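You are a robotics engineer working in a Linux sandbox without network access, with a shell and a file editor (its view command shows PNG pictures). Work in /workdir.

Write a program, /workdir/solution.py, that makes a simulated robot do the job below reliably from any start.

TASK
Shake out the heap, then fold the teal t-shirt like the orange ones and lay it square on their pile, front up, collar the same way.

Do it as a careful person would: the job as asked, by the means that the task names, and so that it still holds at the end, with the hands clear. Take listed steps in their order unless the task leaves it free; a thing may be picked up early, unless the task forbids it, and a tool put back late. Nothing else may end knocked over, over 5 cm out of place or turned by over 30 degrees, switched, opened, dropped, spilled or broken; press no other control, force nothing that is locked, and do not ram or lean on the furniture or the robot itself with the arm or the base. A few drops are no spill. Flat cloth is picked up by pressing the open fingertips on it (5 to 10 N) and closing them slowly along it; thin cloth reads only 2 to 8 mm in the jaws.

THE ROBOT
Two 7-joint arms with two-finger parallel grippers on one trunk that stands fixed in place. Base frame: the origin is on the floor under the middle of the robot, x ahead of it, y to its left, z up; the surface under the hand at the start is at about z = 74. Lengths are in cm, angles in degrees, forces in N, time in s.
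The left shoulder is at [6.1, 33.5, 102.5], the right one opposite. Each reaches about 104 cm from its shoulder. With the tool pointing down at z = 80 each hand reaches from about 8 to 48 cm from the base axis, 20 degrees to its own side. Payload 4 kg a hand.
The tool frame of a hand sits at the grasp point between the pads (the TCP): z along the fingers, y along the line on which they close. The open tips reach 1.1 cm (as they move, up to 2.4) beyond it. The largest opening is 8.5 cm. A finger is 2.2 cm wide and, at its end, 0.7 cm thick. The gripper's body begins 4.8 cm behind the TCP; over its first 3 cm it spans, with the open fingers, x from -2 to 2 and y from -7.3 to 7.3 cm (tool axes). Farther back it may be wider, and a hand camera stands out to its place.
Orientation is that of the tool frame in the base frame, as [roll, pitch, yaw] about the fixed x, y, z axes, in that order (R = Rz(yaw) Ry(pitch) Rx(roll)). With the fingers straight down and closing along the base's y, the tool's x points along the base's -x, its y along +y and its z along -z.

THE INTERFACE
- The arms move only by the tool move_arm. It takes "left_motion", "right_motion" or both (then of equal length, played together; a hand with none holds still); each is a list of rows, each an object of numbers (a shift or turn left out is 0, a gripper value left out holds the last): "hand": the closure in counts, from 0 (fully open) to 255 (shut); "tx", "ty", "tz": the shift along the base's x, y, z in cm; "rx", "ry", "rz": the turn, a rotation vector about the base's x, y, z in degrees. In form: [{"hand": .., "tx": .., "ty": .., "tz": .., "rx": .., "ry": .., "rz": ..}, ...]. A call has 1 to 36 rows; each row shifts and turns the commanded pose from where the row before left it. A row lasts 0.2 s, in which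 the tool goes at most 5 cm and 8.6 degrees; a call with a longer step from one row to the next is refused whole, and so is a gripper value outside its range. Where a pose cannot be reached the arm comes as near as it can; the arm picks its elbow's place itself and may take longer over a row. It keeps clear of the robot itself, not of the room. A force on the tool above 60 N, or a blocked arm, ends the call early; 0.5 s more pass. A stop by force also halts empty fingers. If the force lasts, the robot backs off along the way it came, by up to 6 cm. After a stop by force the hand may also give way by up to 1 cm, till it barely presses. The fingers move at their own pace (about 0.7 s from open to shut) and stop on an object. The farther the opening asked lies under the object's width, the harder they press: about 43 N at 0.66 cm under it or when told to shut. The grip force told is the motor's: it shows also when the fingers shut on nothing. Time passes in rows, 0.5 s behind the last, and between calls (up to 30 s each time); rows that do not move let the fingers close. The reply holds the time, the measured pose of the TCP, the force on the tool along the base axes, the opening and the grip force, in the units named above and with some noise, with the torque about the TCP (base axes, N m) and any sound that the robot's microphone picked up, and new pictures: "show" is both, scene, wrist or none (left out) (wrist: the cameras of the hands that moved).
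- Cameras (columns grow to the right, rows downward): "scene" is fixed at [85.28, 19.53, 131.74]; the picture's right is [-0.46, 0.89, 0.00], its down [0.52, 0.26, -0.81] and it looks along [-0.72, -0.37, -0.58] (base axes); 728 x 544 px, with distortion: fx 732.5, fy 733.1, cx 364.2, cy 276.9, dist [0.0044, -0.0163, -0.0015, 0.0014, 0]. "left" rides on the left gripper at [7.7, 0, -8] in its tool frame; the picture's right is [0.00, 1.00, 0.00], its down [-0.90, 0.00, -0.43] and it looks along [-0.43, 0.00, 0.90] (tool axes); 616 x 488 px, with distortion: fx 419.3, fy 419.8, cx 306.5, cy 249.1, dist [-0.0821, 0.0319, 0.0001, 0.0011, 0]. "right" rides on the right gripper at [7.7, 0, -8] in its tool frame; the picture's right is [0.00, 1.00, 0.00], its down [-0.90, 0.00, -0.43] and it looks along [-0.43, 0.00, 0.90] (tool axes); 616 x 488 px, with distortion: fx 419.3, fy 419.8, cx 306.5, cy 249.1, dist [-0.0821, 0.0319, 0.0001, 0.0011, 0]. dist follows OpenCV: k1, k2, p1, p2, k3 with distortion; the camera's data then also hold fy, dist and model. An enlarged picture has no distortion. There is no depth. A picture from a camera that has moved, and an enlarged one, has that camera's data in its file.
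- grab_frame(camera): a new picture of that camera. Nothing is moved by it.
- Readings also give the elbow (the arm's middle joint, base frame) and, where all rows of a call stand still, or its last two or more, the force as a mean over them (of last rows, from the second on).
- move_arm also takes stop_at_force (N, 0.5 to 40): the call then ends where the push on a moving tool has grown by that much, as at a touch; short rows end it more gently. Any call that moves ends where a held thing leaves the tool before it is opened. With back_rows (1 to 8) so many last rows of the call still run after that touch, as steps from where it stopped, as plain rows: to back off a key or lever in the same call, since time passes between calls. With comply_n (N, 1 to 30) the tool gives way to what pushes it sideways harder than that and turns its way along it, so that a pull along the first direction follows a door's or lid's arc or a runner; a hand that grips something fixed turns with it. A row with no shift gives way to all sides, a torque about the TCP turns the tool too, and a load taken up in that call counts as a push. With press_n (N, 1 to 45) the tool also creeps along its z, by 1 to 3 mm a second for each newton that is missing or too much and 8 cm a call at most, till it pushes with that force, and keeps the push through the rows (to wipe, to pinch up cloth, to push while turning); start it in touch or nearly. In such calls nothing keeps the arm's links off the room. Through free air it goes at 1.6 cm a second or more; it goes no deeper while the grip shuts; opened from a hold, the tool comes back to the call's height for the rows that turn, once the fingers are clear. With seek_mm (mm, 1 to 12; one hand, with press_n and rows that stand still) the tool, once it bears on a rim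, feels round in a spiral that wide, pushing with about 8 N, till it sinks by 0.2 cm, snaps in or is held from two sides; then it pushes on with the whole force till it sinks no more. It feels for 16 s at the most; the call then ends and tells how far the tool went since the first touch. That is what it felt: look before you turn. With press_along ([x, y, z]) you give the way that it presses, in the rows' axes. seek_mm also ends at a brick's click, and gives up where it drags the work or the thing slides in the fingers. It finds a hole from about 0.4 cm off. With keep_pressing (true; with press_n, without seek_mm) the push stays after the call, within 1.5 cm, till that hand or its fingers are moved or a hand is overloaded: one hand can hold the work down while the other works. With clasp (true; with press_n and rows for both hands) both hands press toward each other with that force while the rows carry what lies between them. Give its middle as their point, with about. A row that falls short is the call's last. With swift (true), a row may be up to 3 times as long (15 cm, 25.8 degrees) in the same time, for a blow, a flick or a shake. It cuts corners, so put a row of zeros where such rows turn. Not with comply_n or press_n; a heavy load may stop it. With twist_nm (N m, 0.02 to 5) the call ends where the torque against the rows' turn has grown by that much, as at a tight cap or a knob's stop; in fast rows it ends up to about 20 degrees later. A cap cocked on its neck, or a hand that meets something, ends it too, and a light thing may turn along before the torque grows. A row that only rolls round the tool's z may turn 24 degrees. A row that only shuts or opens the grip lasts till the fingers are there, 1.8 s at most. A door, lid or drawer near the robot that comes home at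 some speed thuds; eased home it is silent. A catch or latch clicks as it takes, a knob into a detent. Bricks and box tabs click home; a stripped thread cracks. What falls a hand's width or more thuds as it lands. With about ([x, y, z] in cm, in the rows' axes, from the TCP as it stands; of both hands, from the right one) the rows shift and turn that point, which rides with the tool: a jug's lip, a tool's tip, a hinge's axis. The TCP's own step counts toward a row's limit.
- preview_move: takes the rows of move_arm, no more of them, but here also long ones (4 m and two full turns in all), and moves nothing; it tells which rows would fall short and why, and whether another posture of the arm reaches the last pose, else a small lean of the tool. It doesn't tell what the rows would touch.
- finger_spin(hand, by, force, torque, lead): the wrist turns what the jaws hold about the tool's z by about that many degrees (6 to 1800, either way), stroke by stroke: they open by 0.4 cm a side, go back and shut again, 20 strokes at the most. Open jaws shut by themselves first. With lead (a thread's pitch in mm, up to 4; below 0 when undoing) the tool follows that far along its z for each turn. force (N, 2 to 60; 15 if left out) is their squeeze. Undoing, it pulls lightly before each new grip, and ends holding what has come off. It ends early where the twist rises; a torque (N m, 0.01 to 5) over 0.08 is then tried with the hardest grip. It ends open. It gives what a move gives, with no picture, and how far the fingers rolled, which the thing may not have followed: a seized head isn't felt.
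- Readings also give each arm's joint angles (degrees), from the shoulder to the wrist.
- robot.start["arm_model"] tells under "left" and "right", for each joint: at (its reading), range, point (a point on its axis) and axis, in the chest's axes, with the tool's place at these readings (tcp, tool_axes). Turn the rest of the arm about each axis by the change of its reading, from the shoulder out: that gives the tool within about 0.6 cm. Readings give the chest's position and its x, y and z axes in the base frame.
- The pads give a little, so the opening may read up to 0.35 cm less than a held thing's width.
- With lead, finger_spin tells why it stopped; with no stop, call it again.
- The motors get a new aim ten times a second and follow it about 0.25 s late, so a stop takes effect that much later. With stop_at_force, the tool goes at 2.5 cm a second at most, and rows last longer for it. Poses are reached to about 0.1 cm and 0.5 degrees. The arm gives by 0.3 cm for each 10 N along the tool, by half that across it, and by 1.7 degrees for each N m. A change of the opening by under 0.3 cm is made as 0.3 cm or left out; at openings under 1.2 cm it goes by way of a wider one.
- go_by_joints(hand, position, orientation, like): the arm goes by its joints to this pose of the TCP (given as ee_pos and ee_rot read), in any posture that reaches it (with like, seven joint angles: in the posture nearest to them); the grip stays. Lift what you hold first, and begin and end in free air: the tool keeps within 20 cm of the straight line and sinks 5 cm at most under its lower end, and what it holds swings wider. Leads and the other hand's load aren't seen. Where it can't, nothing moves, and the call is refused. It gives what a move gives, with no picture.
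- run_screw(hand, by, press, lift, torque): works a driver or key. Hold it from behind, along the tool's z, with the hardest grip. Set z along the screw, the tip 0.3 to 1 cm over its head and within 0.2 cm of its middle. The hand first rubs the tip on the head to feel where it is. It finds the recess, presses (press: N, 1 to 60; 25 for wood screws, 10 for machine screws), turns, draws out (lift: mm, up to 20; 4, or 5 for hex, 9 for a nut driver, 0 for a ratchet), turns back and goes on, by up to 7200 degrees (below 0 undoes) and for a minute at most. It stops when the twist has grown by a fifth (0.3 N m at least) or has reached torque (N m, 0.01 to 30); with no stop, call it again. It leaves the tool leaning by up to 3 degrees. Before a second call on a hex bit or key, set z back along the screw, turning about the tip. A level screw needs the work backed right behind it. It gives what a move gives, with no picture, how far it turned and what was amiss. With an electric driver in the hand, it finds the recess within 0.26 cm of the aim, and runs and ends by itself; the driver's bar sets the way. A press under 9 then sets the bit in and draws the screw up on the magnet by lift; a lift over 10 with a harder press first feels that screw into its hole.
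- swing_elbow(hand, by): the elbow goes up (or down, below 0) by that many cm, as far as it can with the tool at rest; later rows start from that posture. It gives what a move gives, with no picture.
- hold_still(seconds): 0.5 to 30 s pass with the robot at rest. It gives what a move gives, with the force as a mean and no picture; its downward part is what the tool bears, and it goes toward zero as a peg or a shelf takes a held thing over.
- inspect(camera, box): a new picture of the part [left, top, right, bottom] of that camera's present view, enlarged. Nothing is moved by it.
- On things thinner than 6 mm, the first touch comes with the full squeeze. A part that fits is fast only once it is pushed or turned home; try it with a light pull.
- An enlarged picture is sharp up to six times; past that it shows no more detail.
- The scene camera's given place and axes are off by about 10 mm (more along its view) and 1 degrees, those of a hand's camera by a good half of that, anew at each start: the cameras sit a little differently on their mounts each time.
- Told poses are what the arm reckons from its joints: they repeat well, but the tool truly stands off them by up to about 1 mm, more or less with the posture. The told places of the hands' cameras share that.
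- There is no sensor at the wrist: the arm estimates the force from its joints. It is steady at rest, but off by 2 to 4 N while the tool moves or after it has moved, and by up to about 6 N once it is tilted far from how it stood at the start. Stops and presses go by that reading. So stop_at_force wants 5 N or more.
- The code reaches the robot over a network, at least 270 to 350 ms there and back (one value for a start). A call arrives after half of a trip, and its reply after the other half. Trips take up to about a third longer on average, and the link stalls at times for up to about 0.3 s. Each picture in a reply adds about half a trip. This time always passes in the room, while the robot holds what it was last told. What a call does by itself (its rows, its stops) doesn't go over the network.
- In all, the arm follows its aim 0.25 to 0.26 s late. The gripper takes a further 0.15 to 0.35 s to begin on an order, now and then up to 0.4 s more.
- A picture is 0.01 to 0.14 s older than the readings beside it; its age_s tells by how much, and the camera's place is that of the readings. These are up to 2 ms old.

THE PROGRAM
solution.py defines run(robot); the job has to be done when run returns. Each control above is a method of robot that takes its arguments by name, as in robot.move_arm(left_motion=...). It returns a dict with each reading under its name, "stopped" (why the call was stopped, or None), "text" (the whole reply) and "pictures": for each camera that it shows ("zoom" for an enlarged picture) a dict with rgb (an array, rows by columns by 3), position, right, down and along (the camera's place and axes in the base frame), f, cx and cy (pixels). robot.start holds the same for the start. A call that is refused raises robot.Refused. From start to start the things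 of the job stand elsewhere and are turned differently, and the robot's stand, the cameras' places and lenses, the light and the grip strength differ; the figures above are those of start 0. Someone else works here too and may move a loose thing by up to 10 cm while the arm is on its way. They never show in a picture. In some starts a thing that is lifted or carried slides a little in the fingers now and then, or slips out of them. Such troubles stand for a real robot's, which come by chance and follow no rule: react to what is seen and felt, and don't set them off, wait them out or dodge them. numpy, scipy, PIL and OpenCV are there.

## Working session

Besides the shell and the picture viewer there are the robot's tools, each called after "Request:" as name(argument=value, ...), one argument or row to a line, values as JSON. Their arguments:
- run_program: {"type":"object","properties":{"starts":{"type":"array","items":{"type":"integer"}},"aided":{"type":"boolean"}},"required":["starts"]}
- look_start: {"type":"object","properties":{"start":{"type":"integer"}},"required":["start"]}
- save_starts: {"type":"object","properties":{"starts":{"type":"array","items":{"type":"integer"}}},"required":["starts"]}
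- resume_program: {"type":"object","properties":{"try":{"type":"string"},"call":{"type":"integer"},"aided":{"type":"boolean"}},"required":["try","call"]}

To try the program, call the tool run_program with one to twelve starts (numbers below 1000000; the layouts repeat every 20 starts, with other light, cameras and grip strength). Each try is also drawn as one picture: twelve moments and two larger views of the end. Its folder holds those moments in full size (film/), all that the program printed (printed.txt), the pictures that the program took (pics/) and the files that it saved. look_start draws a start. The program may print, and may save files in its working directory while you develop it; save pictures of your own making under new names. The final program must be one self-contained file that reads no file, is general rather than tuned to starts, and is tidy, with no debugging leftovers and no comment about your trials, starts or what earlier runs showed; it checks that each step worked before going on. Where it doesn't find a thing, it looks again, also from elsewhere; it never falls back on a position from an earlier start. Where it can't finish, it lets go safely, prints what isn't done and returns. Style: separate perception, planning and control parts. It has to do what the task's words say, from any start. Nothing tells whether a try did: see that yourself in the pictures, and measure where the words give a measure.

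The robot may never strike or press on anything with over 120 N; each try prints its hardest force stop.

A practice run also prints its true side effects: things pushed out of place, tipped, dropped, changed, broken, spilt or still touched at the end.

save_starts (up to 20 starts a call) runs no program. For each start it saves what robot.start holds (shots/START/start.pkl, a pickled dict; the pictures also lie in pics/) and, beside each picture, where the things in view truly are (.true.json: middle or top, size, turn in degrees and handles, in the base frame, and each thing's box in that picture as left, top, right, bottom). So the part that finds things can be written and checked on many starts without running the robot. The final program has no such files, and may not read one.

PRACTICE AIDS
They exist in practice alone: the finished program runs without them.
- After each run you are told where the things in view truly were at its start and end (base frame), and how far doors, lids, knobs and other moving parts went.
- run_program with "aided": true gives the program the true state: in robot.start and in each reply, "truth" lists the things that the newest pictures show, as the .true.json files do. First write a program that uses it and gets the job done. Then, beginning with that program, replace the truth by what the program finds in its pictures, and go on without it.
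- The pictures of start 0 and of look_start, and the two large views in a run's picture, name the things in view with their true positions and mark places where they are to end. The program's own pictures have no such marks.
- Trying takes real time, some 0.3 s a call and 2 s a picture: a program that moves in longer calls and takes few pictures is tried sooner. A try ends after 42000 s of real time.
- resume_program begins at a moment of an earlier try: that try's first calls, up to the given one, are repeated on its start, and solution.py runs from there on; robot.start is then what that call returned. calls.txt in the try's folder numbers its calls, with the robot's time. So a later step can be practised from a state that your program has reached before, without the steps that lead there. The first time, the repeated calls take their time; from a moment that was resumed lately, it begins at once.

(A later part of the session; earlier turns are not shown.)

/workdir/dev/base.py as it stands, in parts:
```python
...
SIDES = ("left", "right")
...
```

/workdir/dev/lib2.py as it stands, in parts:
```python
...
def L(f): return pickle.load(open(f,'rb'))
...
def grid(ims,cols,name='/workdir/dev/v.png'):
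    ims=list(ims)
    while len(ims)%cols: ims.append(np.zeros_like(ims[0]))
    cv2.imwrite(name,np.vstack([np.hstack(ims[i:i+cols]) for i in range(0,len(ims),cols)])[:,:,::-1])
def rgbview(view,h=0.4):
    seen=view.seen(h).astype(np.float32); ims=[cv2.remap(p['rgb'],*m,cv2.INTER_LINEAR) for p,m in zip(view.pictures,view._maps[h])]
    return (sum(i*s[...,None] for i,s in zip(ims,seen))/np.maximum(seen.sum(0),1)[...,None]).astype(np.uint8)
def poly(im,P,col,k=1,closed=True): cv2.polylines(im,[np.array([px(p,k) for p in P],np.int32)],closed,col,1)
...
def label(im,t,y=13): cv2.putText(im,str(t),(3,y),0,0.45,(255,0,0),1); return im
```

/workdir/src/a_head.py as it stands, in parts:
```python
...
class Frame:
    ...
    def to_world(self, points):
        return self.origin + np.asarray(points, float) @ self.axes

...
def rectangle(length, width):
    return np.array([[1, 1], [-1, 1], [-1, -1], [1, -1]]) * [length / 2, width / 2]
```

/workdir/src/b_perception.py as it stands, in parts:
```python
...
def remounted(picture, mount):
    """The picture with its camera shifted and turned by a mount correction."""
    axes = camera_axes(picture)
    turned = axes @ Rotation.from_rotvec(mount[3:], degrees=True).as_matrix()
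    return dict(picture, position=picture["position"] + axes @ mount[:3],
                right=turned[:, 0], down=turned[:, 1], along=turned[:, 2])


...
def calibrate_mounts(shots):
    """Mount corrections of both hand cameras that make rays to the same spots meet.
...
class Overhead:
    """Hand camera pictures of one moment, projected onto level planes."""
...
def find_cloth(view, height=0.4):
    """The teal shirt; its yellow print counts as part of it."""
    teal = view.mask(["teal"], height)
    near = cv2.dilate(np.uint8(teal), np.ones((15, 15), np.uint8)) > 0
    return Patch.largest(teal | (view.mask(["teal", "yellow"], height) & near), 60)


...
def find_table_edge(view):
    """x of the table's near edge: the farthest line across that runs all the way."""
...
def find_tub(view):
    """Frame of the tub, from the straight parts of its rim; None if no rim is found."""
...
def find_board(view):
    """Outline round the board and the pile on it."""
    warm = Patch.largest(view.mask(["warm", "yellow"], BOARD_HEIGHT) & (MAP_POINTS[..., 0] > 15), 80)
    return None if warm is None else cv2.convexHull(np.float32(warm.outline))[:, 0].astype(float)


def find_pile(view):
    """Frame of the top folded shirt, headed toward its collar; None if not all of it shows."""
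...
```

```bash
cd /workdir; cat src/a_head.py; cat src/b_perception.py
```

```text
"""Shake out a heaped t-shirt, fold it like the ones on the pile and lay it on them.

The shirt is hung up and shaken, spread face down, folded at both sides and then
in half, and carried to the pile. Each step is chosen from fresh pictures of the
two hand cameras, so a step that went wrong is seen and done again.
Lengths are in cm and angles in degrees, in the robot's base frame.
"""
from dataclasses import dataclass
from itertools import product

import cv2
import numpy as np
from scipy.optimize import least_squares
from scipy.spatial import cKDTree
from scipy.spatial.transform import Rotation

SIDES = ("left", "right")
OUTWARD = {"left": 1.0, "right": -1.0}
TABLE_Z = 74.0


# ----------------------------------------------------------------------------
# Plane geometry
# ----------------------------------------------------------------------------

def unit(v):
    v = np.asarray(v, float)
    return v / (np.linalg.norm(v, axis=-1, keepdims=True) + 1e-9)


def heading(v):
    return float(np.degrees(np.arctan2(v[1], v[0])))


def direction(angle):
    return np.array([np.cos(np.radians(angle)), np.sin(np.radians(angle))])


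def leftward(v):
    """The vector(s) turned a quarter turn counter-clockwise."""
    v = np.asarray(v, float)
    return np.stack([-v[..., 1], v[..., 0]], axis=-1)


def wrap(angle, half=180.0):
    return (angle + half) % (2 * half) - half


def distance(a, b):
    return np.linalg.norm(np.asarray(a, float) - b, axis=-1)


@dataclass
class Frame:
    """A place and a heading on the table."""
    origin: np.ndarray
    angle: float

    @property
    def axes(self):
        ahead = direction(self.angle)
        return np.array([ahead, leftward(ahead)])

    def to_world(self, points):
        return self.origin + np.asarray(points, float) @ self.axes

    def to_local(self, points):
        return (np.asarray(points, float) - self.origin) @ self.axes.T


def resample(polygon, step):
    """Evenly spaced points round a closed polygon, with their outward normals."""
    ring = np.vstack([polygon, polygon[:1]]).astype(float)
    if cv2.contourArea(ring.astype(np.float32), oriented=True) < 0:
        ring = ring[::-1]
    along = np.r_[0, np.cumsum(distance(ring[1:], ring[:-1]))]

    def at(s):
        return np.column_stack([np.interp(s % along[-1], along, ring[:, k]) for k in (0, 1)])

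    s = np.linspace(0, along[-1], max(8, round(along[-1] / step)), endpoint=False)
    return at(s), -leftward(unit(at(s + 0.6) - at(s - 0.6)))


def rectangle(length, width):
    return np.array([[1, 1], [-1, 1], [-1, -1], [1, -1]]) * [length / 2, width / 2]


# ----------------------------------------------------------------------------
# Perception: cameras
# ----------------------------------------------------------------------------

CELL = 0.2
MAP_ORIGIN = np.array([10.0, -70.0])
MAP_SHAPE = (500, 750)
MAP_POINTS = MAP_ORIGIN + CELL * np.indices(MAP_SHAPE, np.float32).transpose(1, 2, 0)


def camera_axes(picture):
    return np.column_stack([picture["right"], picture["down"], picture["along"]])


def project(picture, points):
    """Pixel column and row of points in a picture; far off it for points out of view."""
    local = (points - picture["position"]).astype(np.float32) @ camera_axes(picture).astype(np.float32)
    depth = np.maximum(local[..., 2], 0.01)
    x, y = local[..., 0] / depth, local[..., 1] / depth
    r2 = np.minimum(x * x + y * y, 2.0)
    k1, k2, p1, p2, k3 = (float(k) for k in picture["dist"])
    gain = 1 + r2 * (k1 + r2 * (k2 + r2 * k3))
    column = picture["f"] * (x * gain + 2 * p1 * x * y + p2 * (r2 + 2 * x * x)) + picture["cx"]
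    row = picture["fy"] * (y * gain + p1 * (r2 + 2 * y * y) + 2 * p2 * x * y) + picture["cy"]
    return np.where(r2 < 2.0, column, -99).astype(np.float32), row.astype(np.float32)


def pixel_rays(picture, pixels):
    """Unit rays through pixels, in the camera's own axes."""
    lens = np.array([[picture["f"], 0, picture["cx"]], [0, picture["fy"], picture["cy"]], [0, 0, 1]])
    flat = cv2.undistortPoints(np.array(pixels, float).reshape(-1, 1, 2), lens, np.array(picture["dist"], float))
    return unit(np.column_stack([flat.reshape(-1, 2), np.ones(len(flat))]))


def remounted(picture, mount):
    """The picture with its camera shifted and turned by a mount correction."""
    axes = camera_axes(picture)
    turned = axes @ Rotation.from_rotvec(mount[3:], degrees=True).as_matrix()
    return dict(picture, position=picture["position"] + axes @ mount[:3],
                right=turned[:, 0], down=turned[:, 1], along=turned[:, 2])


def finger_zone(picture):
    """The two lower corners of a hand camera's picture, where the open fingers show."""
    height, width = picture["rgb"].shape[:2]
    zone = np.zeros((height, width), np.uint8)
    corner = np.array([[0, 0.70], [0.12, 0.58], [0.33, 0.58], [0.34, 0.80], [0.27, 1], [0, 1]])
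    for outline in (corner, [1, 0] + corner * [-1, 1]):
        cv2.fillPoly(zone, [np.round(outline * [width, height]).astype(np.int32)], 1)
    return zone > 0


def match_features(pictures):
    """Pairs of rays to the same spot: both pictures' indices and both rays."""
    sift = cv2.SIFT_create(900, contrastThreshold=0.008)
    found = []
    for index, picture in enumerate(pictures):
        grey = cv2.GaussianBlur(cv2.cvtColor(picture["rgb"], cv2.COLOR_RGB2GRAY), (0, 0), 0.7)
        spots, looks = sift.detectAndCompute(grey, np.uint8(~finger_zone(picture)))
        if len(spots) > 10:
            found.append((index, pixel_rays(picture, [spot.pt for spot in spots]), looks))
    pairs = []
    for n, (i, rays_i, looks_i) in enumerate(found):
        for j, rays_j, looks_j in found[:n]:
            for best, second in cv2.BFMatcher().knnMatch(looks_i, looks_j, k=2):
                if best.distance < 0.75 * second.distance:
                    pairs.append((i, j, rays_i[best.queryIdx], rays_j[best.trainIdx]))
    return [np.array(column) for column in zip(*pairs)]


def calibrate_mounts(shots):
    """Mount corrections of both hand cameras that make rays to the same spots meet.

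    Returns None if the (side, picture) shots don't agree on enough spots.
    """
    matches = match_features([picture for _, picture in shots])
    if not matches:
        return None
    i, j, rays_i, rays_j = matches

    def misses(x):
        mounts = dict(zip(SIDES, x.reshape(2, 6)))
        pictures = [remounted(picture, mounts[side]) for side, picture in shots]
        places = np.array([picture["position"] for picture in pictures])
        axes = np.array([camera_axes(picture) for picture in pictures])
        a, b = np.einsum("nij,nj->ni", axes[i], rays_i), np.einsum("nij,nj->ni", axes[j], rays_j)
        base, normal = places[j] - places[i], np.cross(a, b)
        spread = np.linalg.norm(normal, axis=1) + 1e-9
        reach = np.sum(np.cross(base, b) * normal, axis=1) / spread ** 2
        pixels = 300 * np.sum(base * normal, axis=1) / spread / (np.abs(reach) + 1)
        height = places[i, 2] + reach * a[:, 2] - TABLE_Z
        return pixels, (spread > 0.12) & (height > -6) & (height < 16)

    x = np.zeros(12)
    for gate in (25.0, 4.0, 1.5):
        pixels, usable = misses(x)
        keep = usable & (np.abs(pixels) < gate)
        x = least_squares(lambda v: np.r_[misses(v)[0][keep], v / 1.2], x, loss="soft_l1", f_scale=gate / 4).x
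    if keep.sum() < 100 or np.abs(x).max() > 3:
        return None
    return dict(zip(SIDES, x.reshape(2, 6)))


# ----------------------------------------------------------------------------
# Perception: the table seen from above
# ----------------------------------------------------------------------------

def balanced_colours(rgb):
    """Red, green and blue planes with the colour cast of the grey table taken out."""
    image = cv2.GaussianBlur(rgb, (0, 0), 0.8).astype(np.float32) + 4
    sample = image[::4, ::4].reshape(-1, 3)
    grey = sample[(sample.max(1) < 1.4 * sample.min(1)) & (sample[:, 1] > 70) & (sample.max(1) < 250)]
    if len(grey) > 200:
        cast = np.median(grey, axis=0)
        image *= cast.mean() / cast
    return image.transpose(2, 0, 1)


class Overhead:
    """Hand camera pictures of one moment, projected onto level planes."""

    def __init__(self, pictures):
        self.pictures = list(pictures)
        self.layers = [self._classify(picture) for picture in self.pictures]
        self._maps = {}

    @staticmethod
    def _classify(picture):
        r, g, b = balanced_colours(picture["rgb"])
        layers = {
            "teal": (g > 1.3 * r) & (b < 1.22 * g) & (b > 0.72 * g) & (g > 22),
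            "yellow": (g > 0.78 * r) & (g > 1.75 * b) & (r > 0.85 * g) & (g > 80),
            "orange": (r > 1.42 * g) & (r > 2.0 * b) & (r > 45),
            "warm": (r > 1.12 * g) & (r > 1.5 * b) & (r > 60),
        }
        layers["seen"] = ~finger_zone(picture) | layers["teal"] | layers["yellow"] | layers["warm"]
        layers = {name: layer.astype(np.float32) for name, layer in layers.items()}
        layers["shade"] = np.log(r + g + b)
        return layers

    def planes(self, name, height):
        """One layer of every picture, as it falls on the plane so high above the table."""
        if height not in self._maps:
            points = np.dstack([MAP_POINTS, np.full(MAP_SHAPE, TABLE_Z + height, np.float32)])
            self._maps[height] = [project(picture, points) for picture in self.pictures]
        return np.array([cv2.remap(layers[name], *pixels, cv2.INTER_LINEAR)
                         for layers, pixels in zip(self.layers, self._maps[height])])

    def seen(self, height):
        return self.planes("seen", height) > 0.99

    def mask(self, names, height):
        """Where every camera that sees the spot finds one of these colours."""
        seen = self.seen(height)
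        found = sum(self.planes(name, height) for name in names) > 0.5
        return (found | ~seen).all(axis=0) & found.any(axis=0)

    def slopes(self, height):
        """Per picture, the brightness gradient on a plane; zero where it isn't seen."""
        result = []
        for shade, seen in zip(self.planes("shade", height), self.seen(height)):
            inner = cv2.erode(np.uint8(seen), np.ones((7, 7), np.uint8))
            shade = cv2.GaussianBlur(shade, (0, 0), 1.0)
            result.append(np.dstack(np.gradient(shade)) * inner[..., None])
        return result


def cells(points):
    index = np.round((np.asarray(points) - MAP_ORIGIN) / CELL).astype(int)
    return np.clip(index[..., 0], 0, MAP_SHAPE[0] - 1), np.clip(index[..., 1], 0, MAP_SHAPE[1] - 1)


def painted(*polygons):
    mask = np.zeros(MAP_SHAPE, np.uint8)
    for polygon in polygons:
        corners = np.round(8 * (polygon - MAP_ORIGIN)[:, ::-1] / CELL).astype(np.int32)
        cv2.fillPoly(mask, [corners], 1, shift=3)
    return mask > 0


@dataclass
class Patch:
    """The largest connected piece of a mask, with its holes filled."""
    mask: np.ndarray
    outline: np.ndarray
    normals: np.ndarray

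    @classmethod
    def largest(cls, mask, least_area):
        mask = cv2.morphologyEx(np.uint8(mask), cv2.MORPH_CLOSE, np.ones((3, 3), np.uint8))
        mask = cv2.morphologyEx(mask, cv2.MORPH_OPEN, np.ones((3, 3), np.uint8))
        contours, _ = cv2.findContours(mask, cv2.RETR_EXTERNAL, cv2.CHAIN_APPROX_NONE)
        contour = max(contours, key=cv2.contourArea, default=None)
        if contour is None or cv2.contourArea(contour) * CELL ** 2 < least_area:
            return None
        polygon = MAP_ORIGIN + CELL * contour[:, 0, ::-1]
        return cls(painted(polygon), *resample(polygon, 0.4))

    @property
    def area(self):
        return self.mask.sum() * CELL ** 2

    @property
    def points(self):
        return MAP_POINTS[self.mask].astype(float)

    @property
    def centre(self):
        return self.points.mean(axis=0)


def find_cloth(view, height=0.4):
    """The teal shirt; its yellow print counts as part of it."""
    teal = view.mask(["teal"], height)
    near = cv2.dilate(np.uint8(teal), np.ones((15, 15), np.uint8)) > 0
    return Patch.largest(teal | (view.mask(["teal", "yellow"], height) & near), 60)


def find_print(view, patch, height):
    """The middle of the yellow print on a patch, or None if little of it shows."""
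    yellow = Patch.largest(view.mask(["yellow"], height) & patch.mask, 4)
    return None if yellow is None else yellow.centre


def find_table_edge(view):
    """x of the table's near edge: the farthest line across that runs all the way."""
    steps = np.max([np.abs(slope[..., 0]) for slope in view.slopes(0.0)], axis=0)
    steps = cv2.dilate(steps, np.ones((3, 1), np.uint8))
    across = np.abs(MAP_POINTS[0, :, 1]) < 40
    share = (steps[:, across] > 0.025).mean(axis=1) * (MAP_POINTS[:, 0, 0] < 38)
    rows = np.flatnonzero(share > 0.7)
    return float(MAP_POINTS[rows[-1], 0, 0]) - 0.5 if len(rows) else None


TUB_SIZE, TUB_HEIGHT = (32.0, 20.0), 8.5


def find_tub(view):
    """Frame of the tub, from the straight parts of its rim; None if no rim is found."""
    slopes = view.slopes(TUB_HEIGHT)
    rim, normals = resample(rectangle(TUB_SIZE[0] - 0.7, TUB_SIZE[1] - 0.7), 1.0)
    straight = distance(np.abs(rim), np.abs(rim).max(axis=0)) > 3.5
    rim, normals = rim[straight], normals[straight]
    centres = np.stack(np.meshgrid(np.arange(40, 86, 0.8), np.arange(-58, -14, 0.8)), axis=-1).reshape(-1, 2)
    best, place = 0.0, None
    for angle in np.arange(-90, 90, 3.0):
        axes = Frame(np.zeros(2), angle).axes
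        score = np.zeros(len(centres))
        for k in (0, 1):
            ridge = np.max([np.abs(slope[::2, ::2] @ axes[k].astype(np.float32)) for slope in slopes], axis=0)
            ridge = cv2.dilate(np.minimum(ridge, 0.03), np.ones((3, 3), np.uint8))
            rows, columns = cells(centres[:, None] + rim[np.abs(normals[:, k]) > 0.9] @ axes)
            score += ridge[rows // 2, columns // 2].sum(axis=1) / (0.03 * len(rim))
        if score.max() > best:
            best, place = score.max(), Frame(centres[score.argmax()], angle)
    return place if best > 0.55 else None


PILE_HEIGHT, BOARD_HEIGHT = 4.6, 0.9
FOLDED_LENGTH, FOLDED_WIDTH = 22.9, 18.9


def fit_box(points):
    """Frame and size of the smallest rectangle round points, headed along its length."""
    centre, size, angle = cv2.minAreaRect(np.float32(points))
    return Frame(np.array(centre), angle + 90 * (size[1] > size[0])), np.array(sorted(size, reverse=True))


def find_board(view):
    """Outline round the board and the pile on it."""
    warm = Patch.largest(view.mask(["warm", "yellow"], BOARD_HEIGHT) & (MAP_POINTS[..., 0] > 15), 80)
    return None if warm is None else cv2.convexHull(np.float32(warm.outline))[:, 0].astype(float)


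def find_pile(view):
    """Frame of the top folded shirt, headed toward its collar; None if not all of it shows."""
    top = Patch.largest(view.mask(["orange", "yellow"], PILE_HEIGHT - 0.6), 300)
    if top is None:
        return None
    frame, size = fit_box(top.outline)
    sun = find_print(view, top, PILE_HEIGHT)
    if sun is None or np.abs(size - [FOLDED_LENGTH, FOLDED_WIDTH]).max() > 2.5:
        return None
    return Frame(frame.origin, wrap(frame.angle + 180 * (frame.to_local(sun)[0] > 0)))


# ----------------------------------------------------------------------------
# Perception: the shirt's shape
# ----------------------------------------------------------------------------

# The flat shirt in its own frame: from the collar's tips down to the hem, and sideways.
SHIRT_LENGTH, HALF_WIDTH = 44.0, 16.0
HALF_OUTLINE = np.array([[1.7, 0], [1.3, 3.2], [0, 5.4], [1.2, 6.6], [4.6, 13.1], [10.5, 24.7],
                         [19.6, 20.4], [18.6, HALF_WIDTH], [SHIRT_LENGTH, HALF_WIDTH]])
SHIRT_OUTLINE = np.vstack([HALF_OUTLINE, HALF_OUTLINE[:0:-1] * [1, -1]])
SHIRT_POINTS, SHIRT_NORMALS = resample(SHIRT_OUTLINE, 0.8)


def shoulder_point(sideways):
    return np.array([np.interp(abs(sideways), HALF_OUTLINE[:6, 1], HALF_OUTLINE[:6, 0]), sideways])


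class ShirtFit:
    """The flat shirt's outline laid over the part of the cloth's outline that it matches."""

    def __init__(self, cloth, frame):
        self.cloth, self.frame = cloth, frame
        self.tree = cKDTree(np.hstack([cloth.outline, 1.5 * cloth.normals]))
        for reach in (2.0, 1.4, 1.0, 0.8, 0.8):
            self.frame = self._aligned(self.frame, np.ones(len(SHIRT_POINTS)), reach)
        self.gaps = self._nearest(self.frame)[0]
        self.covered = (painted(self.frame.to_world(SHIRT_OUTLINE)) & cloth.mask).sum() * CELL ** 2
        self.score = 0.8 * np.exp(-(self.gaps / 1.1) ** 2).sum() + 0.04 * self.covered

    def _nearest(self, frame):
        return self.tree.query(np.hstack([frame.to_world(SHIRT_POINTS), 1.5 * SHIRT_NORMALS @ frame.axes]))

    def _aligned(self, frame, weights, reach):
        gaps, index = self._nearest(frame)
        points, normals = frame.to_world(SHIRT_POINTS), self.cloth.normals[index]
        weights = weights * np.exp(-(gaps / reach) ** 2) + 1e-9
        pivot = np.average(points, axis=0, weights=weights)
        rows = np.column_stack([normals, np.sum(leftward(points - pivot) * normals, axis=1)])
        errors = np.sum((self.cloth.outline[index] - points) * normals, axis=1)
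        step = np.linalg.solve((rows.T * weights) @ rows + np.diag([0.3, 0.3, 30]), (rows.T * weights) @ errors)
        turn = Frame(pivot + step[:2], np.degrees(step[2]))
        return Frame(turn.to_world(frame.origin - pivot), frame.angle + turn.angle)

    def near(self, spot, radius):
        """The frame that fits best round one spot of the shirt, and the share that matches there."""
        nearness = distance(SHIRT_POINTS, spot) / radius
        frame = self.frame
        for reach in (2.0, 1.2, 0.8):
            frame = self._aligned(frame, np.exp(-(nearness / 1.6) ** 2), reach)
        return frame, float(np.mean(self._nearest(frame)[0][nearness < 1] < 0.9))

    @classmethod
    def best(cls, cloth):
        """Try the outline at all places along the cloth's own, and keep the best."""
        tree = cKDTree(np.hstack([cloth.outline, 2.5 * cloth.normals]))
        points, normals = SHIRT_POINTS[::4], SHIRT_NORMALS[::4]
        frames = []
        for i, j in product(range(0, len(cloth.outline), 5), range(0, len(points), 2)):
            frame = Frame(np.zeros(2), heading(cloth.normals[i]) - heading(normals[j]))
            frames.append(Frame(cloth.outline[i] - frame.to_world(points[j]), frame.angle))
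        laid = np.array([np.hstack([f.to_world(points), 2.5 * normals @ f.axes]) for f in frames])
        gaps = tree.query(laid, distance_upper_bound=4.0)[0]
        starts = []
        for index in np.argsort(-np.exp(-(gaps / 2.0) ** 2).sum(axis=1))[:150]:
            frame = frames[index]
            if all(distance(frame.origin, f.origin) > 4 or abs(wrap(frame.angle - f.angle)) > 12 for f in starts):
                starts.append(frame)
        return max((cls(cloth, frame) for frame in starts[:14]), key=lambda fit: fit.score)
```

```bash
cd /workdir; cat dev/lib2.py dev/kin.py dev/base.py dev/common.py dev/mock.py
```

```text
import glob, json, pickle, time, re, sys
for _f in sorted(glob.glob('/workdir/src/[a-y]_*.py')): exec(compile(open(_f).read(),_f,'exec'))
def L(f): return pickle.load(open(f,'rb'))
def natsort(fs): return sorted(fs,key=lambda f:[int(x) if x.isdigit() else x for x in re.split(r'(\d+)',f)])
def px(p,k=1): return (int(round(k*(p[1]-MAP_ORIGIN[1])/CELL)),int(round(k*(p[0]-MAP_ORIGIN[0])/CELL)))
def grid(ims,cols,name='/workdir/dev/v.png'):
    ims=list(ims)
    while len(ims)%cols: ims.append(np.zeros_like(ims[0]))
    cv2.imwrite(name,np.vstack([np.hstack(ims[i:i+cols]) for i in range(0,len(ims),cols)])[:,:,::-1])
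def rgbview(view,h=0.4):
    seen=view.seen(h).astype(np.float32); ims=[cv2.remap(p['rgb'],*m,cv2.INTER_LINEAR) for p,m in zip(view.pictures,view._maps[h])]
    return (sum(i*s[...,None] for i,s in zip(ims,seen))/np.maximum(seen.sum(0),1)[...,None]).astype(np.uint8)
def poly(im,P,col,k=1,closed=True): cv2.polylines(im,[np.array([px(p,k) for p in P],np.int32)],closed,col,1)
def crop(im,x0=17,x1=82,y0=-32,y1=32,k=1):
    a,b=px((x0,y0),k),px((x1,y1),k); return im[a[1]:b[1],a[0]:b[0]].copy()
def label(im,t,y=13): cv2.putText(im,str(t),(3,y),0,0.45,(255,0,0),1); return im
class Arm:
    def __init__(s, start, side):
        m = start["arm_model"][side]
        C = np.array(start["chest axes"], float).T; c = np.array(start["chest position"], float)
        s.q0 = np.array(m["at"]); s.lim = np.array(m["range"])
        s.pt = np.array(m["point"]) @ C.T + c; s.ax = np.array(m["axis"]) @ C.T
        s.ax /= np.linalg.norm(s.ax, axis=1)[:, None]
        s.tcp = C @ np.array(m["tcp"]) + c
        s.R0 = Rot.from_matrix(C @ np.array(m["tool_axes"]).T).as_matrix()
    def fk(s, q):
        steps = Rot.from_rotvec(s.ax * np.radians(q - s.q0)[:, None]).as_matrix()
        R = np.eye(3); t = np.zeros(3); pts = np.zeros((7, 3)); axs = np.zeros((7, 3))
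        for i in range(7):
            pts[i] = R @ s.pt[i] + t; axs[i] = R @ s.ax[i]
            R = R @ steps[i]; t = pts[i] - R @ s.pt[i]
        return R @ s.tcp + t, R @ s.R0, pts, axs
    def ik(s, p, R, q, pref=None, it=60, margin=2):
        q = np.array(q, float); lo = s.lim[:, 0] + margin; hi = s.lim[:, 1] - margin
        for k in range(it):
            P, Q, pts, axs = s.fk(q)
            e = np.r_[p - P, 30 * Rot.from_matrix(R @ Q.T).as_rotvec()]
            err = np.linalg.norm(e)
            if err < 0.05 and (pref is None or k > 20): break
            J = np.vstack([np.cross(axs, P - pts).T, 30 * axs.T])
            w = np.ones(7)
            for _ in range(3):
                Jw = J * w
                Ji = Jw.T @ np.linalg.inv(Jw @ Jw.T + 4 * np.eye(6))
                dq = np.degrees(Ji @ e)
                if pref is not None and k < 20: dq += 0.2 * w * ((np.eye(7) - Ji @ Jw) @ (w * (pref - q)))
                dq *= min(1, 15 / (np.abs(dq).max() + 1e-9))
                bad = ((q + dq > hi) & (q >= hi - 1e-6)) | ((q + dq < lo) & (q <= lo + 1e-6))
                if not bad.any(): break
                w[bad] = 0
            q = np.clip(q + dq, lo, hi)
        return q, err
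import time, pickle, os
import numpy as np
import cv2
from scipy.spatial.transform import Rotation as Rot

SIDES = ("left", "right")
def rz(a): return Rot.from_euler("z", a, degrees=True).as_matrix()
def ry(a): return Rot.from_euler("y", a, degrees=True).as_matrix()
def rx(a): return Rot.from_euler("x", a, degrees=True).as_matrix()
DOWN = np.diag([-1.0, 1.0, -1.0])
def down(yaw=0, tilt=0):
    """tilt>0: fingers lean forward (along the yawed x)"""
    return rz(yaw) @ ry(-tilt) @ DOWN

class Bot:
    def __init__(s, robot):
        s.r = robot; s.last = robot.start; s.t0 = time.time(); s.log = []; s.n = 0
    def pos(s, side): return np.array(s.last[side + "_ee_pos"], float)
    def rot(s, side): return Rot.from_euler("xyz", s.last[side + "_ee_rot"], degrees=True).as_matrix()
    def note(s, name, rep):
        s.n += 1
        if "left_ee_pos" in rep: s.last = rep
        l = s.last
        print(f"#{s.n} {name} real={time.time()-s.t0:.0f} t={l['time']} stop={rep.get('stopped')}")
        for a in SIDES:
            print("    ", a, l[a+"_ee_pos"], l[a+"_ee_rot"], "F", l[a+"_contact_force"], "w", l[a+"_gripper_width"], l[a+"_grasp_force"], l[a+"_joint angles"])
        for t in rep.get("truth", []) or []:
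            if isinstance(t, dict) and "teal" in t.get("name", ""): print("     truth", t)
        return rep
    def call(s, name, **kw):
        return s.note(name, getattr(s.r, name)(**kw))
    def rows(s, left=None, right=None, **kw):
        n = len(left or right); rep = None
        for i in range(0, n, 36):
            a = {}
            if left: a["left_motion"] = left[i:i+36]
            if right: a["right_motion"] = right[i:i+36]
            k = dict(kw)
            if i + 36 < n: k.pop("show", None)
            rep = s.call("move_arm", **a, **k)
            if rep["stopped"]: break
        return rep
    def path(s, left=None, right=None, step=4.8, turn=8.3, **kw):
        """lists of (pos, R, hand[, nrows]) played leg by leg"""
        legs = {a: w for a, w in (("left", left), ("right", right)) if w}
        cur = {a: (s.pos(a), s.rot(a)) for a in legs}
        out = {a: [] for a in legs}
        for i in range(len(next(iter(legs.values())))):
            d = {}; n = 1
            for a, w in legs.items():
                p, R, h = w[i][:3]
                p = cur[a][0] if p is None else np.array(p, float)
                R = cur[a][1] if R is None else R
                rv = Rot.from_matrix(R @ cur[a][1].T).as_rotvec(degrees=True)
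                d[a] = (p - cur[a][0], rv, h); cur[a] = (p, R)
                n = max(n, int(np.ceil(np.linalg.norm(d[a][0]) / step)), int(np.ceil(np.linalg.norm(rv) / turn)), w[i][3] if len(w[i]) > 3 else 1)
            for a, (dp, rv, h) in d.items():
                for k in range(n):
                    row = dict(zip(("tx", "ty", "tz", "rx", "ry", "rz"), [float(v) / n for v in (*dp, *rv)]))
                    if h is not None: row["hand"] = h
                    out[a].append(row)
        return s.rows(**out, **kw)
    def save(s, name, obj):
        pickle.dump(obj, open(name + ".pkl", "wb"))
SG = {"left": 1, "right": -1}
def azim(side, p): return np.degrees(np.arctan2(p[1] - 33 * SG[side], p[0] - 6))
def wrap(a, h=180): return (a + h) % (2 * h) - h
def unit(v): return np.asarray(v, float) / (np.linalg.norm(v) + 1e-9)
def ang(v): return np.degrees(np.arctan2(v[1], v[0]))
def dirv(a): return np.array([np.cos(np.radians(a)), np.sin(np.radians(a))])
def P3(p, z): return np.array([p[0], p[1], z], float)
def look_pose(side): return (np.array([47, 15 * SG[side], 126.]), ori(0, 25), 0)
def teal_truth(b):
    for t in b.last.get("truth", []):
        if "teal" in t["name"]: return t
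def home(b):
    q0 = np.array([12, 10, -12, 65, 10, 80, -20.])
    for s in SIDES:
        p, R, _ = look_pose(s); p = p + [0, 8 * SG[s], -4]
        q, e = b.A[s].ik(p, R, q0, pref=q0)
        b.call("go_by_joints", hand=s, position=p.tolist(), orientation=Rot.from_matrix(R).as_euler("xyz", degrees=True).tolist(), like=q.tolist())
def keep(b, name):
    b.save(f"{name}", {k: v for k, v in b.last.items() if k != "text"})
def cloth_mask(pics, z=0.3, both=False):
    ms = [topview(pics[s], teal(pics[s]["rgb"]), TABLE + z) for s in SIDES if s in pics]
    m = biggest(np.min(ms, 0) if both else np.max(ms, 0))
    cs, _ = cv2.findContours(m.astype(np.uint8), cv2.RETR_EXTERNAL, cv2.CHAIN_APPROX_NONE)
    out = np.zeros(m.shape, np.uint8); cv2.drawContours(out, cs, -1, 1, -1)
    return out > 0
def grip_ori(side, p, a):
    az = azim(side, p); r = np.hypot(p[0] - 6, p[1] - 33 * SG[side])
    tilt = np.clip((r - 66) * 1.8, 0, 30)
    return ori(az, tilt, wrap(a - 90 - az, 90))
def pinch(b, g, mode, hand0=130, force=7):
    """g: side -> (xy, angle)"""
    Rs = {s: grip_ori(s, *g[s]) for s in g}
    b.path(**{s: [(P3(g[s][0], 86), Rs[s], hand0), (P3(g[s][0], 76.9), Rs[s], hand0)] for s in g})
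    if mode == 0: rows = [{}] + [{"hand": int(h), "tx": 0.02 * (-1) ** i} for i, h in enumerate(np.linspace(hand0, 255, 6)[1:])] + [{}]
    elif mode == 1: rows = [{}, {"hand": 255}]
    else: rows = [{}, {"hand": 195}, {"hand": 255}]
    r = b.rows(**{s: rows for s in g}, press_n=force, show="wrist")
    return all(r[s + "_gripper_width"] > 0.08 for s in g)
"""Kinematic stand-in for the robot: catches program errors and unreachable rows; pictures come from a fixed top view."""
import sys, os, pickle, numpy as np, cv2
from scipy.spatial.transform import Rotation as Rot
exec(open('/workdir/dev/kin.py').read())
class Mock:
    class Refused(Exception): pass
    def __init__(s, start, render=None):
        s.start = pickle.load(open(f'/workdir/shots/{start}/start.pkl', 'rb')); s.render = render
        s.A = {a: Arm(s.start, a) for a in ('left', 'right')}; s.q = {a: s.A[a].q0.copy() for a in s.A}
        s.cmd = {a: s.A[a].fk(s.q[a])[:2] for a in s.A}; s.hand = {a: 0 for a in s.A}; s.t = 0; s.truth = []
    def reply(s, show=()):
        r = {'stopped': None, 'text': '', 'time': round(s.t, 1), 'pictures': {}, 'truth': s.truth}
        for a in s.A:
            p, R, pts, _ = s.A[a].fk(s.q[a])
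            r.update({a+'_ee_pos': p.round(2).tolist(), a+'_ee_rot': Rot.from_matrix(R).as_euler('xyz', degrees=True).round(1).tolist(), a+'_contact_force': [0, 0, 0], a+'_gripper_width': round(max(0.5, 8.5*(1-s.hand[a]/255)), 2), a+'_grasp_force': 20, a+'_joint angles': s.q[a].round().tolist(), a+'_elbow': pts[3].tolist()})
            if a in show:
                pic = dict(s.start['pictures'][a]); pic.update(position=p+R@[7.7, 0, -8], right=R@[0, 1, 0], down=R@[-0.903, 0, -0.43], along=R@[-0.43, 0, 0.903])
                pic['rgb'] = s.render(pic, s); r['pictures'][a] = pic
        if 'scene' in show: r['pictures']['scene'] = s.start['pictures']['scene']
        return r
    def move_arm(s, left_motion=None, right_motion=None, show=None, swift=False, **kw):
        m = {a: r for a, r in (('left', left_motion), ('right', right_motion)) if r}
        assert len({len(r) for r in m.values()}) == 1 and all(len(r) <= 36 for r in m.values())
        import json; json.dumps([m, kw])
        for a, rows in m.items():
            worst = 0
            for row in rows:
                d = np.array([row.get(k, 0) for k in ('tx', 'ty', 'tz')], float); v = np.array([row.get(k, 0) for k in ('rx', 'ry', 'rz')], float); k = 3 if swift else 1
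                assert np.linalg.norm(d) <= 5*k and np.linalg.norm(v) <= 8.6*k, row
                s.hand[a] = row.get('hand', s.hand[a]); assert 0 <= s.hand[a] <= 255
                s.cmd[a] = (s.cmd[a][0]+d, Rot.from_rotvec(v, degrees=True).as_matrix()@s.cmd[a][1])
                s.q[a], e = s.A[a].ik(*s.cmd[a], s.q[a], margin=0); worst = max(worst, e)
            if worst > 0.3: print('!!! SHORT', a, round(worst, 1), s.cmd[a][0].round(), s.q[a].round())
        s.t += 0.2*len(rows)+0.9
        return s.reply({'both': ['scene', *m], 'wrist': list(m), 'scene': ['scene']}.get(show, []))
    def go_by_joints(s, hand, position, orientation, like=None):
        s.cmd[hand] = (np.array(position), Rot.from_euler('xyz', orientation, degrees=True).as_matrix())
        s.q[hand], e = s.A[hand].ik(*s.cmd[hand], like if like is not None else s.q[hand]); assert e < 0.3
        return s.reply()
    def hold_still(s, seconds): s.t += seconds; return s.reply()
    def grab_frame(s, camera): return s.reply([camera])
def render_polys(pic, polys):
    img = np.full((488, 616, 3), 160, np.uint8)
    for poly, z, col in polys:
        d = np.c_[poly, np.full(len(poly), z)] - pic['position']; c = np.c_[d@pic['right'], d@pic['down'], d@pic['along']]
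        if (c[:, 2] < 1).any(): continue
        uv = cv2.projectPoints(c, np.zeros(3), np.zeros(3), np.array([[pic['f'], 0, pic['cx']], [0, pic['fy'], pic['cy']], [0, 0, 1]]), pic['dist'])[0]
        cv2.fillPoly(img, [np.clip(uv.reshape(-1, 2), -5000, 5000).astype(np.int32)], col)
    return img
```

```bash
cd /workdir; cat dev/e3.py; cat dev/mont.py; ls runs/004_start0 runs/004_start0/* | head -80
```

```text
def fling(b, d, y0, lay):
    """both hands hold: stretch to d, shake, lay toward the robot"""
    pl, pr = b.pos("left"), b.pos("right")
    def two(x, z, tilt, n=1): return {s: (np.array([x, y0 + SG[s] * d / 2, z]), ori(-SG[s] * 10, tilt), None, n) for s in SIDES}
    def play(ws, **kw): return b.path(**{s: [w[s] for w in ws] for s in SIDES}, **kw)
    up = {s: (b.pos(s) + [0, 0, 10], None, None) for s in SIDES}
    play([up, two(62, 128, 42)], show="both"); keep(b, f"hung{b.n}")
    if lay == 0:
        sh = [{"tz": -12}, {"tz": 12}] * 2 + [{}]
    else:
        sh = [{"tx": -12}, {"tx": 12}] * 2 + [{}]
    b.rows(left=sh, right=sh, swift=True)
    play([two(76, 118, 45), two(68, 106, 35), two(31, 78, 0, 12)], show="both"); keep(b, f"low{b.n}")
    b.path(**{s: [(None, None, 60, 1), (b.pos(s) + [-1.5, 0, 1], None, 60, 2), (b.pos(s) + [0, 0, 12], None, 0), look_pose(s)] for s in SIDES}, show="both")
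    keep(b, f"laid{b.n}")
def run(robot):
    b = Bot(robot); start = int(os.getcwd().split("start")[-1]); mode = start % 3; tang = (start // 3) % 2
    b.A = {s: Arm(robot.start, s) for s in SIDES}
    keep(b, "cal0"); home(b)
    for i, (p, az, tilt) in enumerate([((48, 20, 106), -55, 10), ((52, 18, 108), 50, 0), ((48, 20, 116), -20, 40)]):
        b.path(**{s: [(np.array(p) * [1, SG[s], 1], ori(az * SG[s], tilt), 0)] for s in SIDES}); b.rows(left=[{}], right=[{}], show="wrist"); keep(b, f"cal{i+1}")
    r = b.path(**{s: [look_pose(s), (None, None, None)] for s in SIDES}, show="both"); keep(b, "cal4")
    P = pts_of(cloth_mask(r["pictures"], 1, True)); c = P.mean(0)
    dirs = unit(np.array([[1, 0], [0, -1], [-1, 0], [0, 1]][start % 4]))
    tip = P[np.argmax(np.linalg.norm(P - c, axis=1) + 0.3 * (P - c) @ dirs)]; u = unit(c - tip)
    b.path(left=[([45, 30, 122], ori(0, 20), 0)])
    if not pinch(b, {"right": (tip + 1.5 * u, ang(u) + 90 * tang)}, mode): print("MISS"); return
    top = np.array([60, 2, 138.]); p = b.pos("right")
    b.path(right=[(p + [0, 0, 14], None, None), (top, ori(azim("right", top), 58), None)])
    b.rows(right=[{"tz": -12}, {"tz": 12}] * 2 + [{}], swift=True, show="scene")
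    a, e = np.array([68, 8, 122.]), np.array([30, -25, 81.])
    r = b.path(right=[(a, ori(azim("right", a), 45), None), (e, ori(azim("right", e), 0), None), (None, None, None)],
               left=[(None, None, 0), ([48, 20, 122], ori(0, 20), 0), ([52, 6, 120], ori(0, 22), 0)], show="both"); keep(b, "trail")
    P = pts_of(cloth_mask({"left": r["pictures"]["left"]}, 0.7))
    tip = P[np.argmax(np.linalg.norm(P - e[:2], axis=1))]; u = unit(P[np.linalg.norm(P - tip, axis=1) < 5].mean(0) - tip)
    g = tip + 1.5 * u
    if not pinch(b, {"left": (g, ang(u) + 90 * tang)}, mode): print("MISS"); return
    d = np.linalg.norm(b.pos("left") - b.pos("right")); print("span", d)
    fling(b, d, -1, start % 2)
    for it in range(2):
        t = teal_truth(b); m = cloth_mask(b.last["pictures"]); P = pts_of(m)
        dist = cv2.distanceTransform(m.astype(np.uint8), cv2.DIST_L2, 5) * RES
        C = np.array(t["own_corners"])[:, :2]
        cost = [dist[int((c[0] - X0) / RES), int((c[1] - Y0) / RES)] + 0.02 * (np.linalg.norm(P - c, axis=1) < 5).sum() * RES ** 2 + 3 * (np.sort(np.linalg.norm(C - c, axis=1))[1] < 4) for c in C]
        opts = [(cost[0] + cost[1] + 0.5, 0, 1, 26), (cost[2] + cost[3], 2, 3, 43.5), (cost[0] + cost[3] + 3, 0, 3, 33), (cost[1] + cost[2] + 3, 1, 2, 33)]
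        opts = [o for o in opts if np.linalg.norm(C[o[1]] - C[o[2]]) > 17]
        if not opts: return
        _, i, j, d = min(opts); print("oracle", cost, i, j)
        if C[i][1] - 0.3 * C[i][0] < C[j][1] - 0.3 * C[j][0]: i, j = j, i
        g = {}
        for s, k in (("left", i), ("right", j)):
            u = unit(P[np.linalg.norm(P - C[k], axis=1) < 5].mean(0) - C[k]); g[s] = (C[k] + 1.3 * u, ang(u) + 90 * tang)
        if not pinch(b, g, mode): print("MISS"); return
        fling(b, d, -1, start % 2)
    b.call("hold_still", seconds=2); b.call("hold_still", seconds=2)
    print("\n" * 3000)
import sys, cv2, numpy as np
# usage: mont.py cols width file...
cols=int(sys.argv[1]); w=int(sys.argv[2]); ims=[]
for f in sys.argv[3:]:
    a=cv2.imread(f)
    if a is None: a=np.zeros((488,616,3),np.uint8)
    if not ims: h=int(w*a.shape[0]/a.shape[1])
    a=cv2.resize(a,(w,h),interpolation=cv2.INTER_AREA); cv2.putText(a,f.replace('runs/','').replace('pics/','').replace('.png','')[-34:],(3,14),0,0.45,(0,0,255),1); ims.append(a)
while len(ims)%cols: ims.append(np.zeros_like(ims[0]))
cv2.imwrite('/workdir/dev/v.png',np.vstack([np.hstack(ims[i:i+cols]) for i in range(0,len(ims),cols)]))
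runs/004_start0/cal0.pkl
runs/004_start0/cal1.pkl
runs/004_start0/cal2.pkl
runs/004_start0/cal3.pkl
runs/004_start0/cal4.pkl
runs/004_start0/calls.txt
runs/004_start0/film.png
runs/004_start0/hung18.pkl
runs/004_start0/hung24.pkl
runs/004_start0/hung30.pkl
runs/004_start0/laid21.pkl
runs/004_start0/laid27.pkl
runs/004_start0/laid33.pkl
runs/004_start0/low20.pkl
runs/004_start0/low26.pkl
runs/004_start0/low32.pkl
runs/004_start0/printed.txt
runs/004_start0/solution.py
runs/004_start0/trail.pkl

runs/004_start0:
cal0.pkl
cal1.pkl
cal2.pkl
cal3.pkl
cal4.pkl
calls.txt
film
film.png
hung18.pkl
hung24.pkl
hung30.pkl
laid21.pkl
laid27.pkl
laid33.pkl
low20.pkl
low26.pkl
low32.pkl
pics
printed.txt
solution.py
trail.pkl

runs/004_start0/film:
00_0s.png
01_18s.png
02_31s.png
03_39s.png
04_49s.png
05_72s.png
06_90s.png
07_105s.png
08_117s.png
09_131s.png
10_145s.png
11_158s.png

runs/004_start0/pics:
000_left.json
000_left.png
000_right.json
000_right.png
000_scene.json
000_scene.png
006_left.json
006_left.png
006_right.json
006_right.png
009_left.json
009_left.png
009_right.json
009_right.png
011_left.json
011_left.png
011_right.json
011_right.png
013_left.json
013_left.png
013_right.json
013_right.png
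```

```bash
cd /workdir; cat > dev/t_per.py <<'EOF'
exec(open('/workdir/dev/lib2.py').read())
ims=[]; mounts={}
for s in range(12):
    d=f'/workdir/runs/004_start{s}/'
    shots=[(a,L(d+f'cal{i}.pkl')['pictures'][a]) for i in range(5) for a in SIDES]
    t0=time.time(); m=calibrate_mounts(shots); t1=time.time(); mounts[s]=m
    r=L(d+'cal4.pkl'); v=Overhead([remounted(r['pictures'][a],m[a]) for a in SIDES])
    e=find_table_edge(v); t2=time.time(); tub=find_tub(v); t3=time.time(); b=find_board(v); p=find_pile(v); c=find_cloth(v); t4=time.time()
    T={}
    for f in glob.glob(f'/workdir/shots/{s}/pics/000_*.true.json'):
        j=json.load(open(f)); j=j if isinstance(j,list) else j.get('things',j)
        for t in j: T[t['name']]=t
    if s==0: print(T)
    tt=[t for n,t in T.items() if 'tub' in n and t['centre'][1]<0]
    print(s,'edge',e,'tub',None if tub is None else (tub.origin.round(1),tub.angle),[(t['centre'],t.get('yaw')) for t in tt],'pile',None if p is None else (p.origin.round(1),round(p.angle,1)),[(t['centre'],t.get('yaw')) for n,t in T.items() if 'orange' in n],'times',np.round([t1-t0,t2-t1,t3-t2,t4-t3],2))
    im=rgbview(v,0.4)
    if tub: poly(im,tub.to_world(rectangle(*TUB_SIZE)),(255,0,0))
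    if b is not None: poly(im,b,(0,0,255))
    if p: poly(im,p.to_world(rectangle(FOLDED_LENGTH,FOLDED_WIDTH)),(0,255,0))
    poly(im,c.outline,(255,0,255))
    if e: poly(im,[(e,-60),(e,60)],(255,255,0))
    ims.append(label(cv2.resize(im,None,fx=0.62,fy=0.62,interpolation=cv2.INTER_AREA),s))
pickle.dump(mounts,open('/workdir/dev/mounts004.pkl','wb'))
grid(ims,3)
EOF
python dev/t_per.py
```

```text
{'teal t-shirt': {'name': 'teal t-shirt', 'centre': [48.5, -6.3, 77.4], 'corners': [[38.0, -3.4, 74.2], [48.4, -15.6, 74.7], [58.9, -7.2, 74.7], [47.9, 5.7, 75.1]], 'top_z': 85.7, 'own_corners': [[47.8, -10.7, 74.1], [45.8, -5.7, 74.2], [47.6, 5.3, 74.1], [54.3, -10.3, 74.1]], 'lies_open': 0.18, 'neck': [48.6, -3.4, 79.7], 'box': [20, 59, 244, 282]}, 'folded orange t-shirt': {'name': 'folded orange t-shirt', 'centre': [43.9, 32.9, 75.9], 'size': [18.9, 22.9, 2.1], 'yaw': -101.0, 'tilt': 0, 'foot_top_z': [74.9, 77.0], 'box': [411, 93, 545, 247]}, 'laundry board': {'name': 'laundry board', 'centre': [43.8, 32.7, 74.4], 'size': [22.5, 29.0, 0.9], 'yaw': -99.0, 'tilt': 0, 'foot_top_z': [74.0, 74.9], 'box': [376, -8, 592, 278]}, 'laundry tub': {'name': 'laundry tub', 'centre': [66.0, -35.8, 78.2], 'size': [20.0, 32.0, 8.5], 'yaw': -74.0, 'tilt': 0, 'foot_top_z': [74.0, 82.5], 'box': [-13, 309, 46, 452]}}
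0 edge 23.5 tub (array([ 65.6, -36.4]), np.float64(15.0)) [([66.0, -35.8, 78.2], -74.0)] pile (array([43.6, 32.8]), np.float64(-10.2)) [([43.9, 32.9, 75.9], -101.0)] times [0.74 0.06 0.42 0.09]
1 edge 18.90000057220459 tub (array([ 57.6, -37.2]), np.float64(3.0)) [([56.7, -35.9, 78.2], -88.0)] pile None [([36.7, 37.8, 75.9], -88.0)] times [0.65 0.04 0.39 0.06]
2 edge 19.300000190734863 tub (array([ 64. , -35.6]), np.float64(0.0)) [([67.3, -38.4, 78.2], -91.0)] pile (array([51. , 31.2]), np.float64(-7.5)) [([51.6, 31.4, 75.9], -99.0)] times [0.71 0.04 0.41 0.07]
3 edge 23.5 tub (array([ 66.4, -38. ]), np.float64(24.0)) [([66.2, -37.6, 78.2], -68.0)] pile (array([41.5, 31.2]), np.float64(-4.9)) [([41.8, 31.2, 75.9], -96.0)] times [0.7  0.05 0.43 0.1 ]
4 edge 23.5 tub (array([ 65.6, -34. ]), np.float64(-12.0)) [([65.4, -33.8, 78.2], -100.0)] pile (array([46.3, 36.1]), np.float64(-25.3)) [([46.7, 36.3, 75.9], -117.0)] times [0.66 0.04 0.37 0.08]
5 edge 18.90000057220459 tub (array([ 63.2, -34.8]), np.float64(12.0)) [([62.4, -35.1, 78.2], -78.0)] pile None [([42.0, 38.1, 75.9], -74.0)] times [0.66 0.05 0.42 0.06]
6 edge 18.699999809265137 tub (array([ 60.8, -45.2]), np.float64(6.0)) [([57.0, -45.3, 78.2], -80.0)] pile (array([36.1, 26.2]), np.float64(-3.9)) [([36.5, 26.4, 75.9], -95.0)] times [0.72 0.04 0.43 0.1 ]
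7 edge 18.699999809265137 tub (array([ 62.4, -34. ]), np.float64(-3.0)) [([61.2, -33.3, 78.2], -96.0)] pile None [([36.5, 37.9, 75.9], -85.0)] times [0.66 0.04 0.43 0.07]
8 edge 23.699999809265137 tub (array([ 63.2, -30. ]), np.float64(-9.0)) [([61.4, -33.1, 78.2], -99.0)] pile (array([47.1, 36.6]), np.float64(-2.4)) [([47.5, 36.8, 75.9], -93.0)] times [0.66 0.05 0.43 0.08]
9 edge 18.90000057220459 tub (array([ 62.4, -33.2]), np.float64(-3.0)) [([61.9, -32.2, 78.2], -91.0)] pile (array([43.7, 36.8]), np.float64(5.2)) [([43.9, 37.3, 75.9], -86.0)] times [0.52 0.04 0.39 0.07]
10 edge 18.699999809265137 tub (array([ 60. , -30.8]), np.float64(-12.0)) [([58.5, -34.4, 78.2], -102.0)] pile None [([39.0, 36.5, 75.9], -93.0)] times [0.66 0.04 0.4  0.05]
11 edge 18.699999809265137 tub (array([ 59.2, -30. ]), np.float64(-24.0)) [([57.4, -32.9, 78.2], -110.0)] pile None [([38.3, 37.5, 75.9], -96.0)] times [0.59 0.04 0.41 0.06]
```

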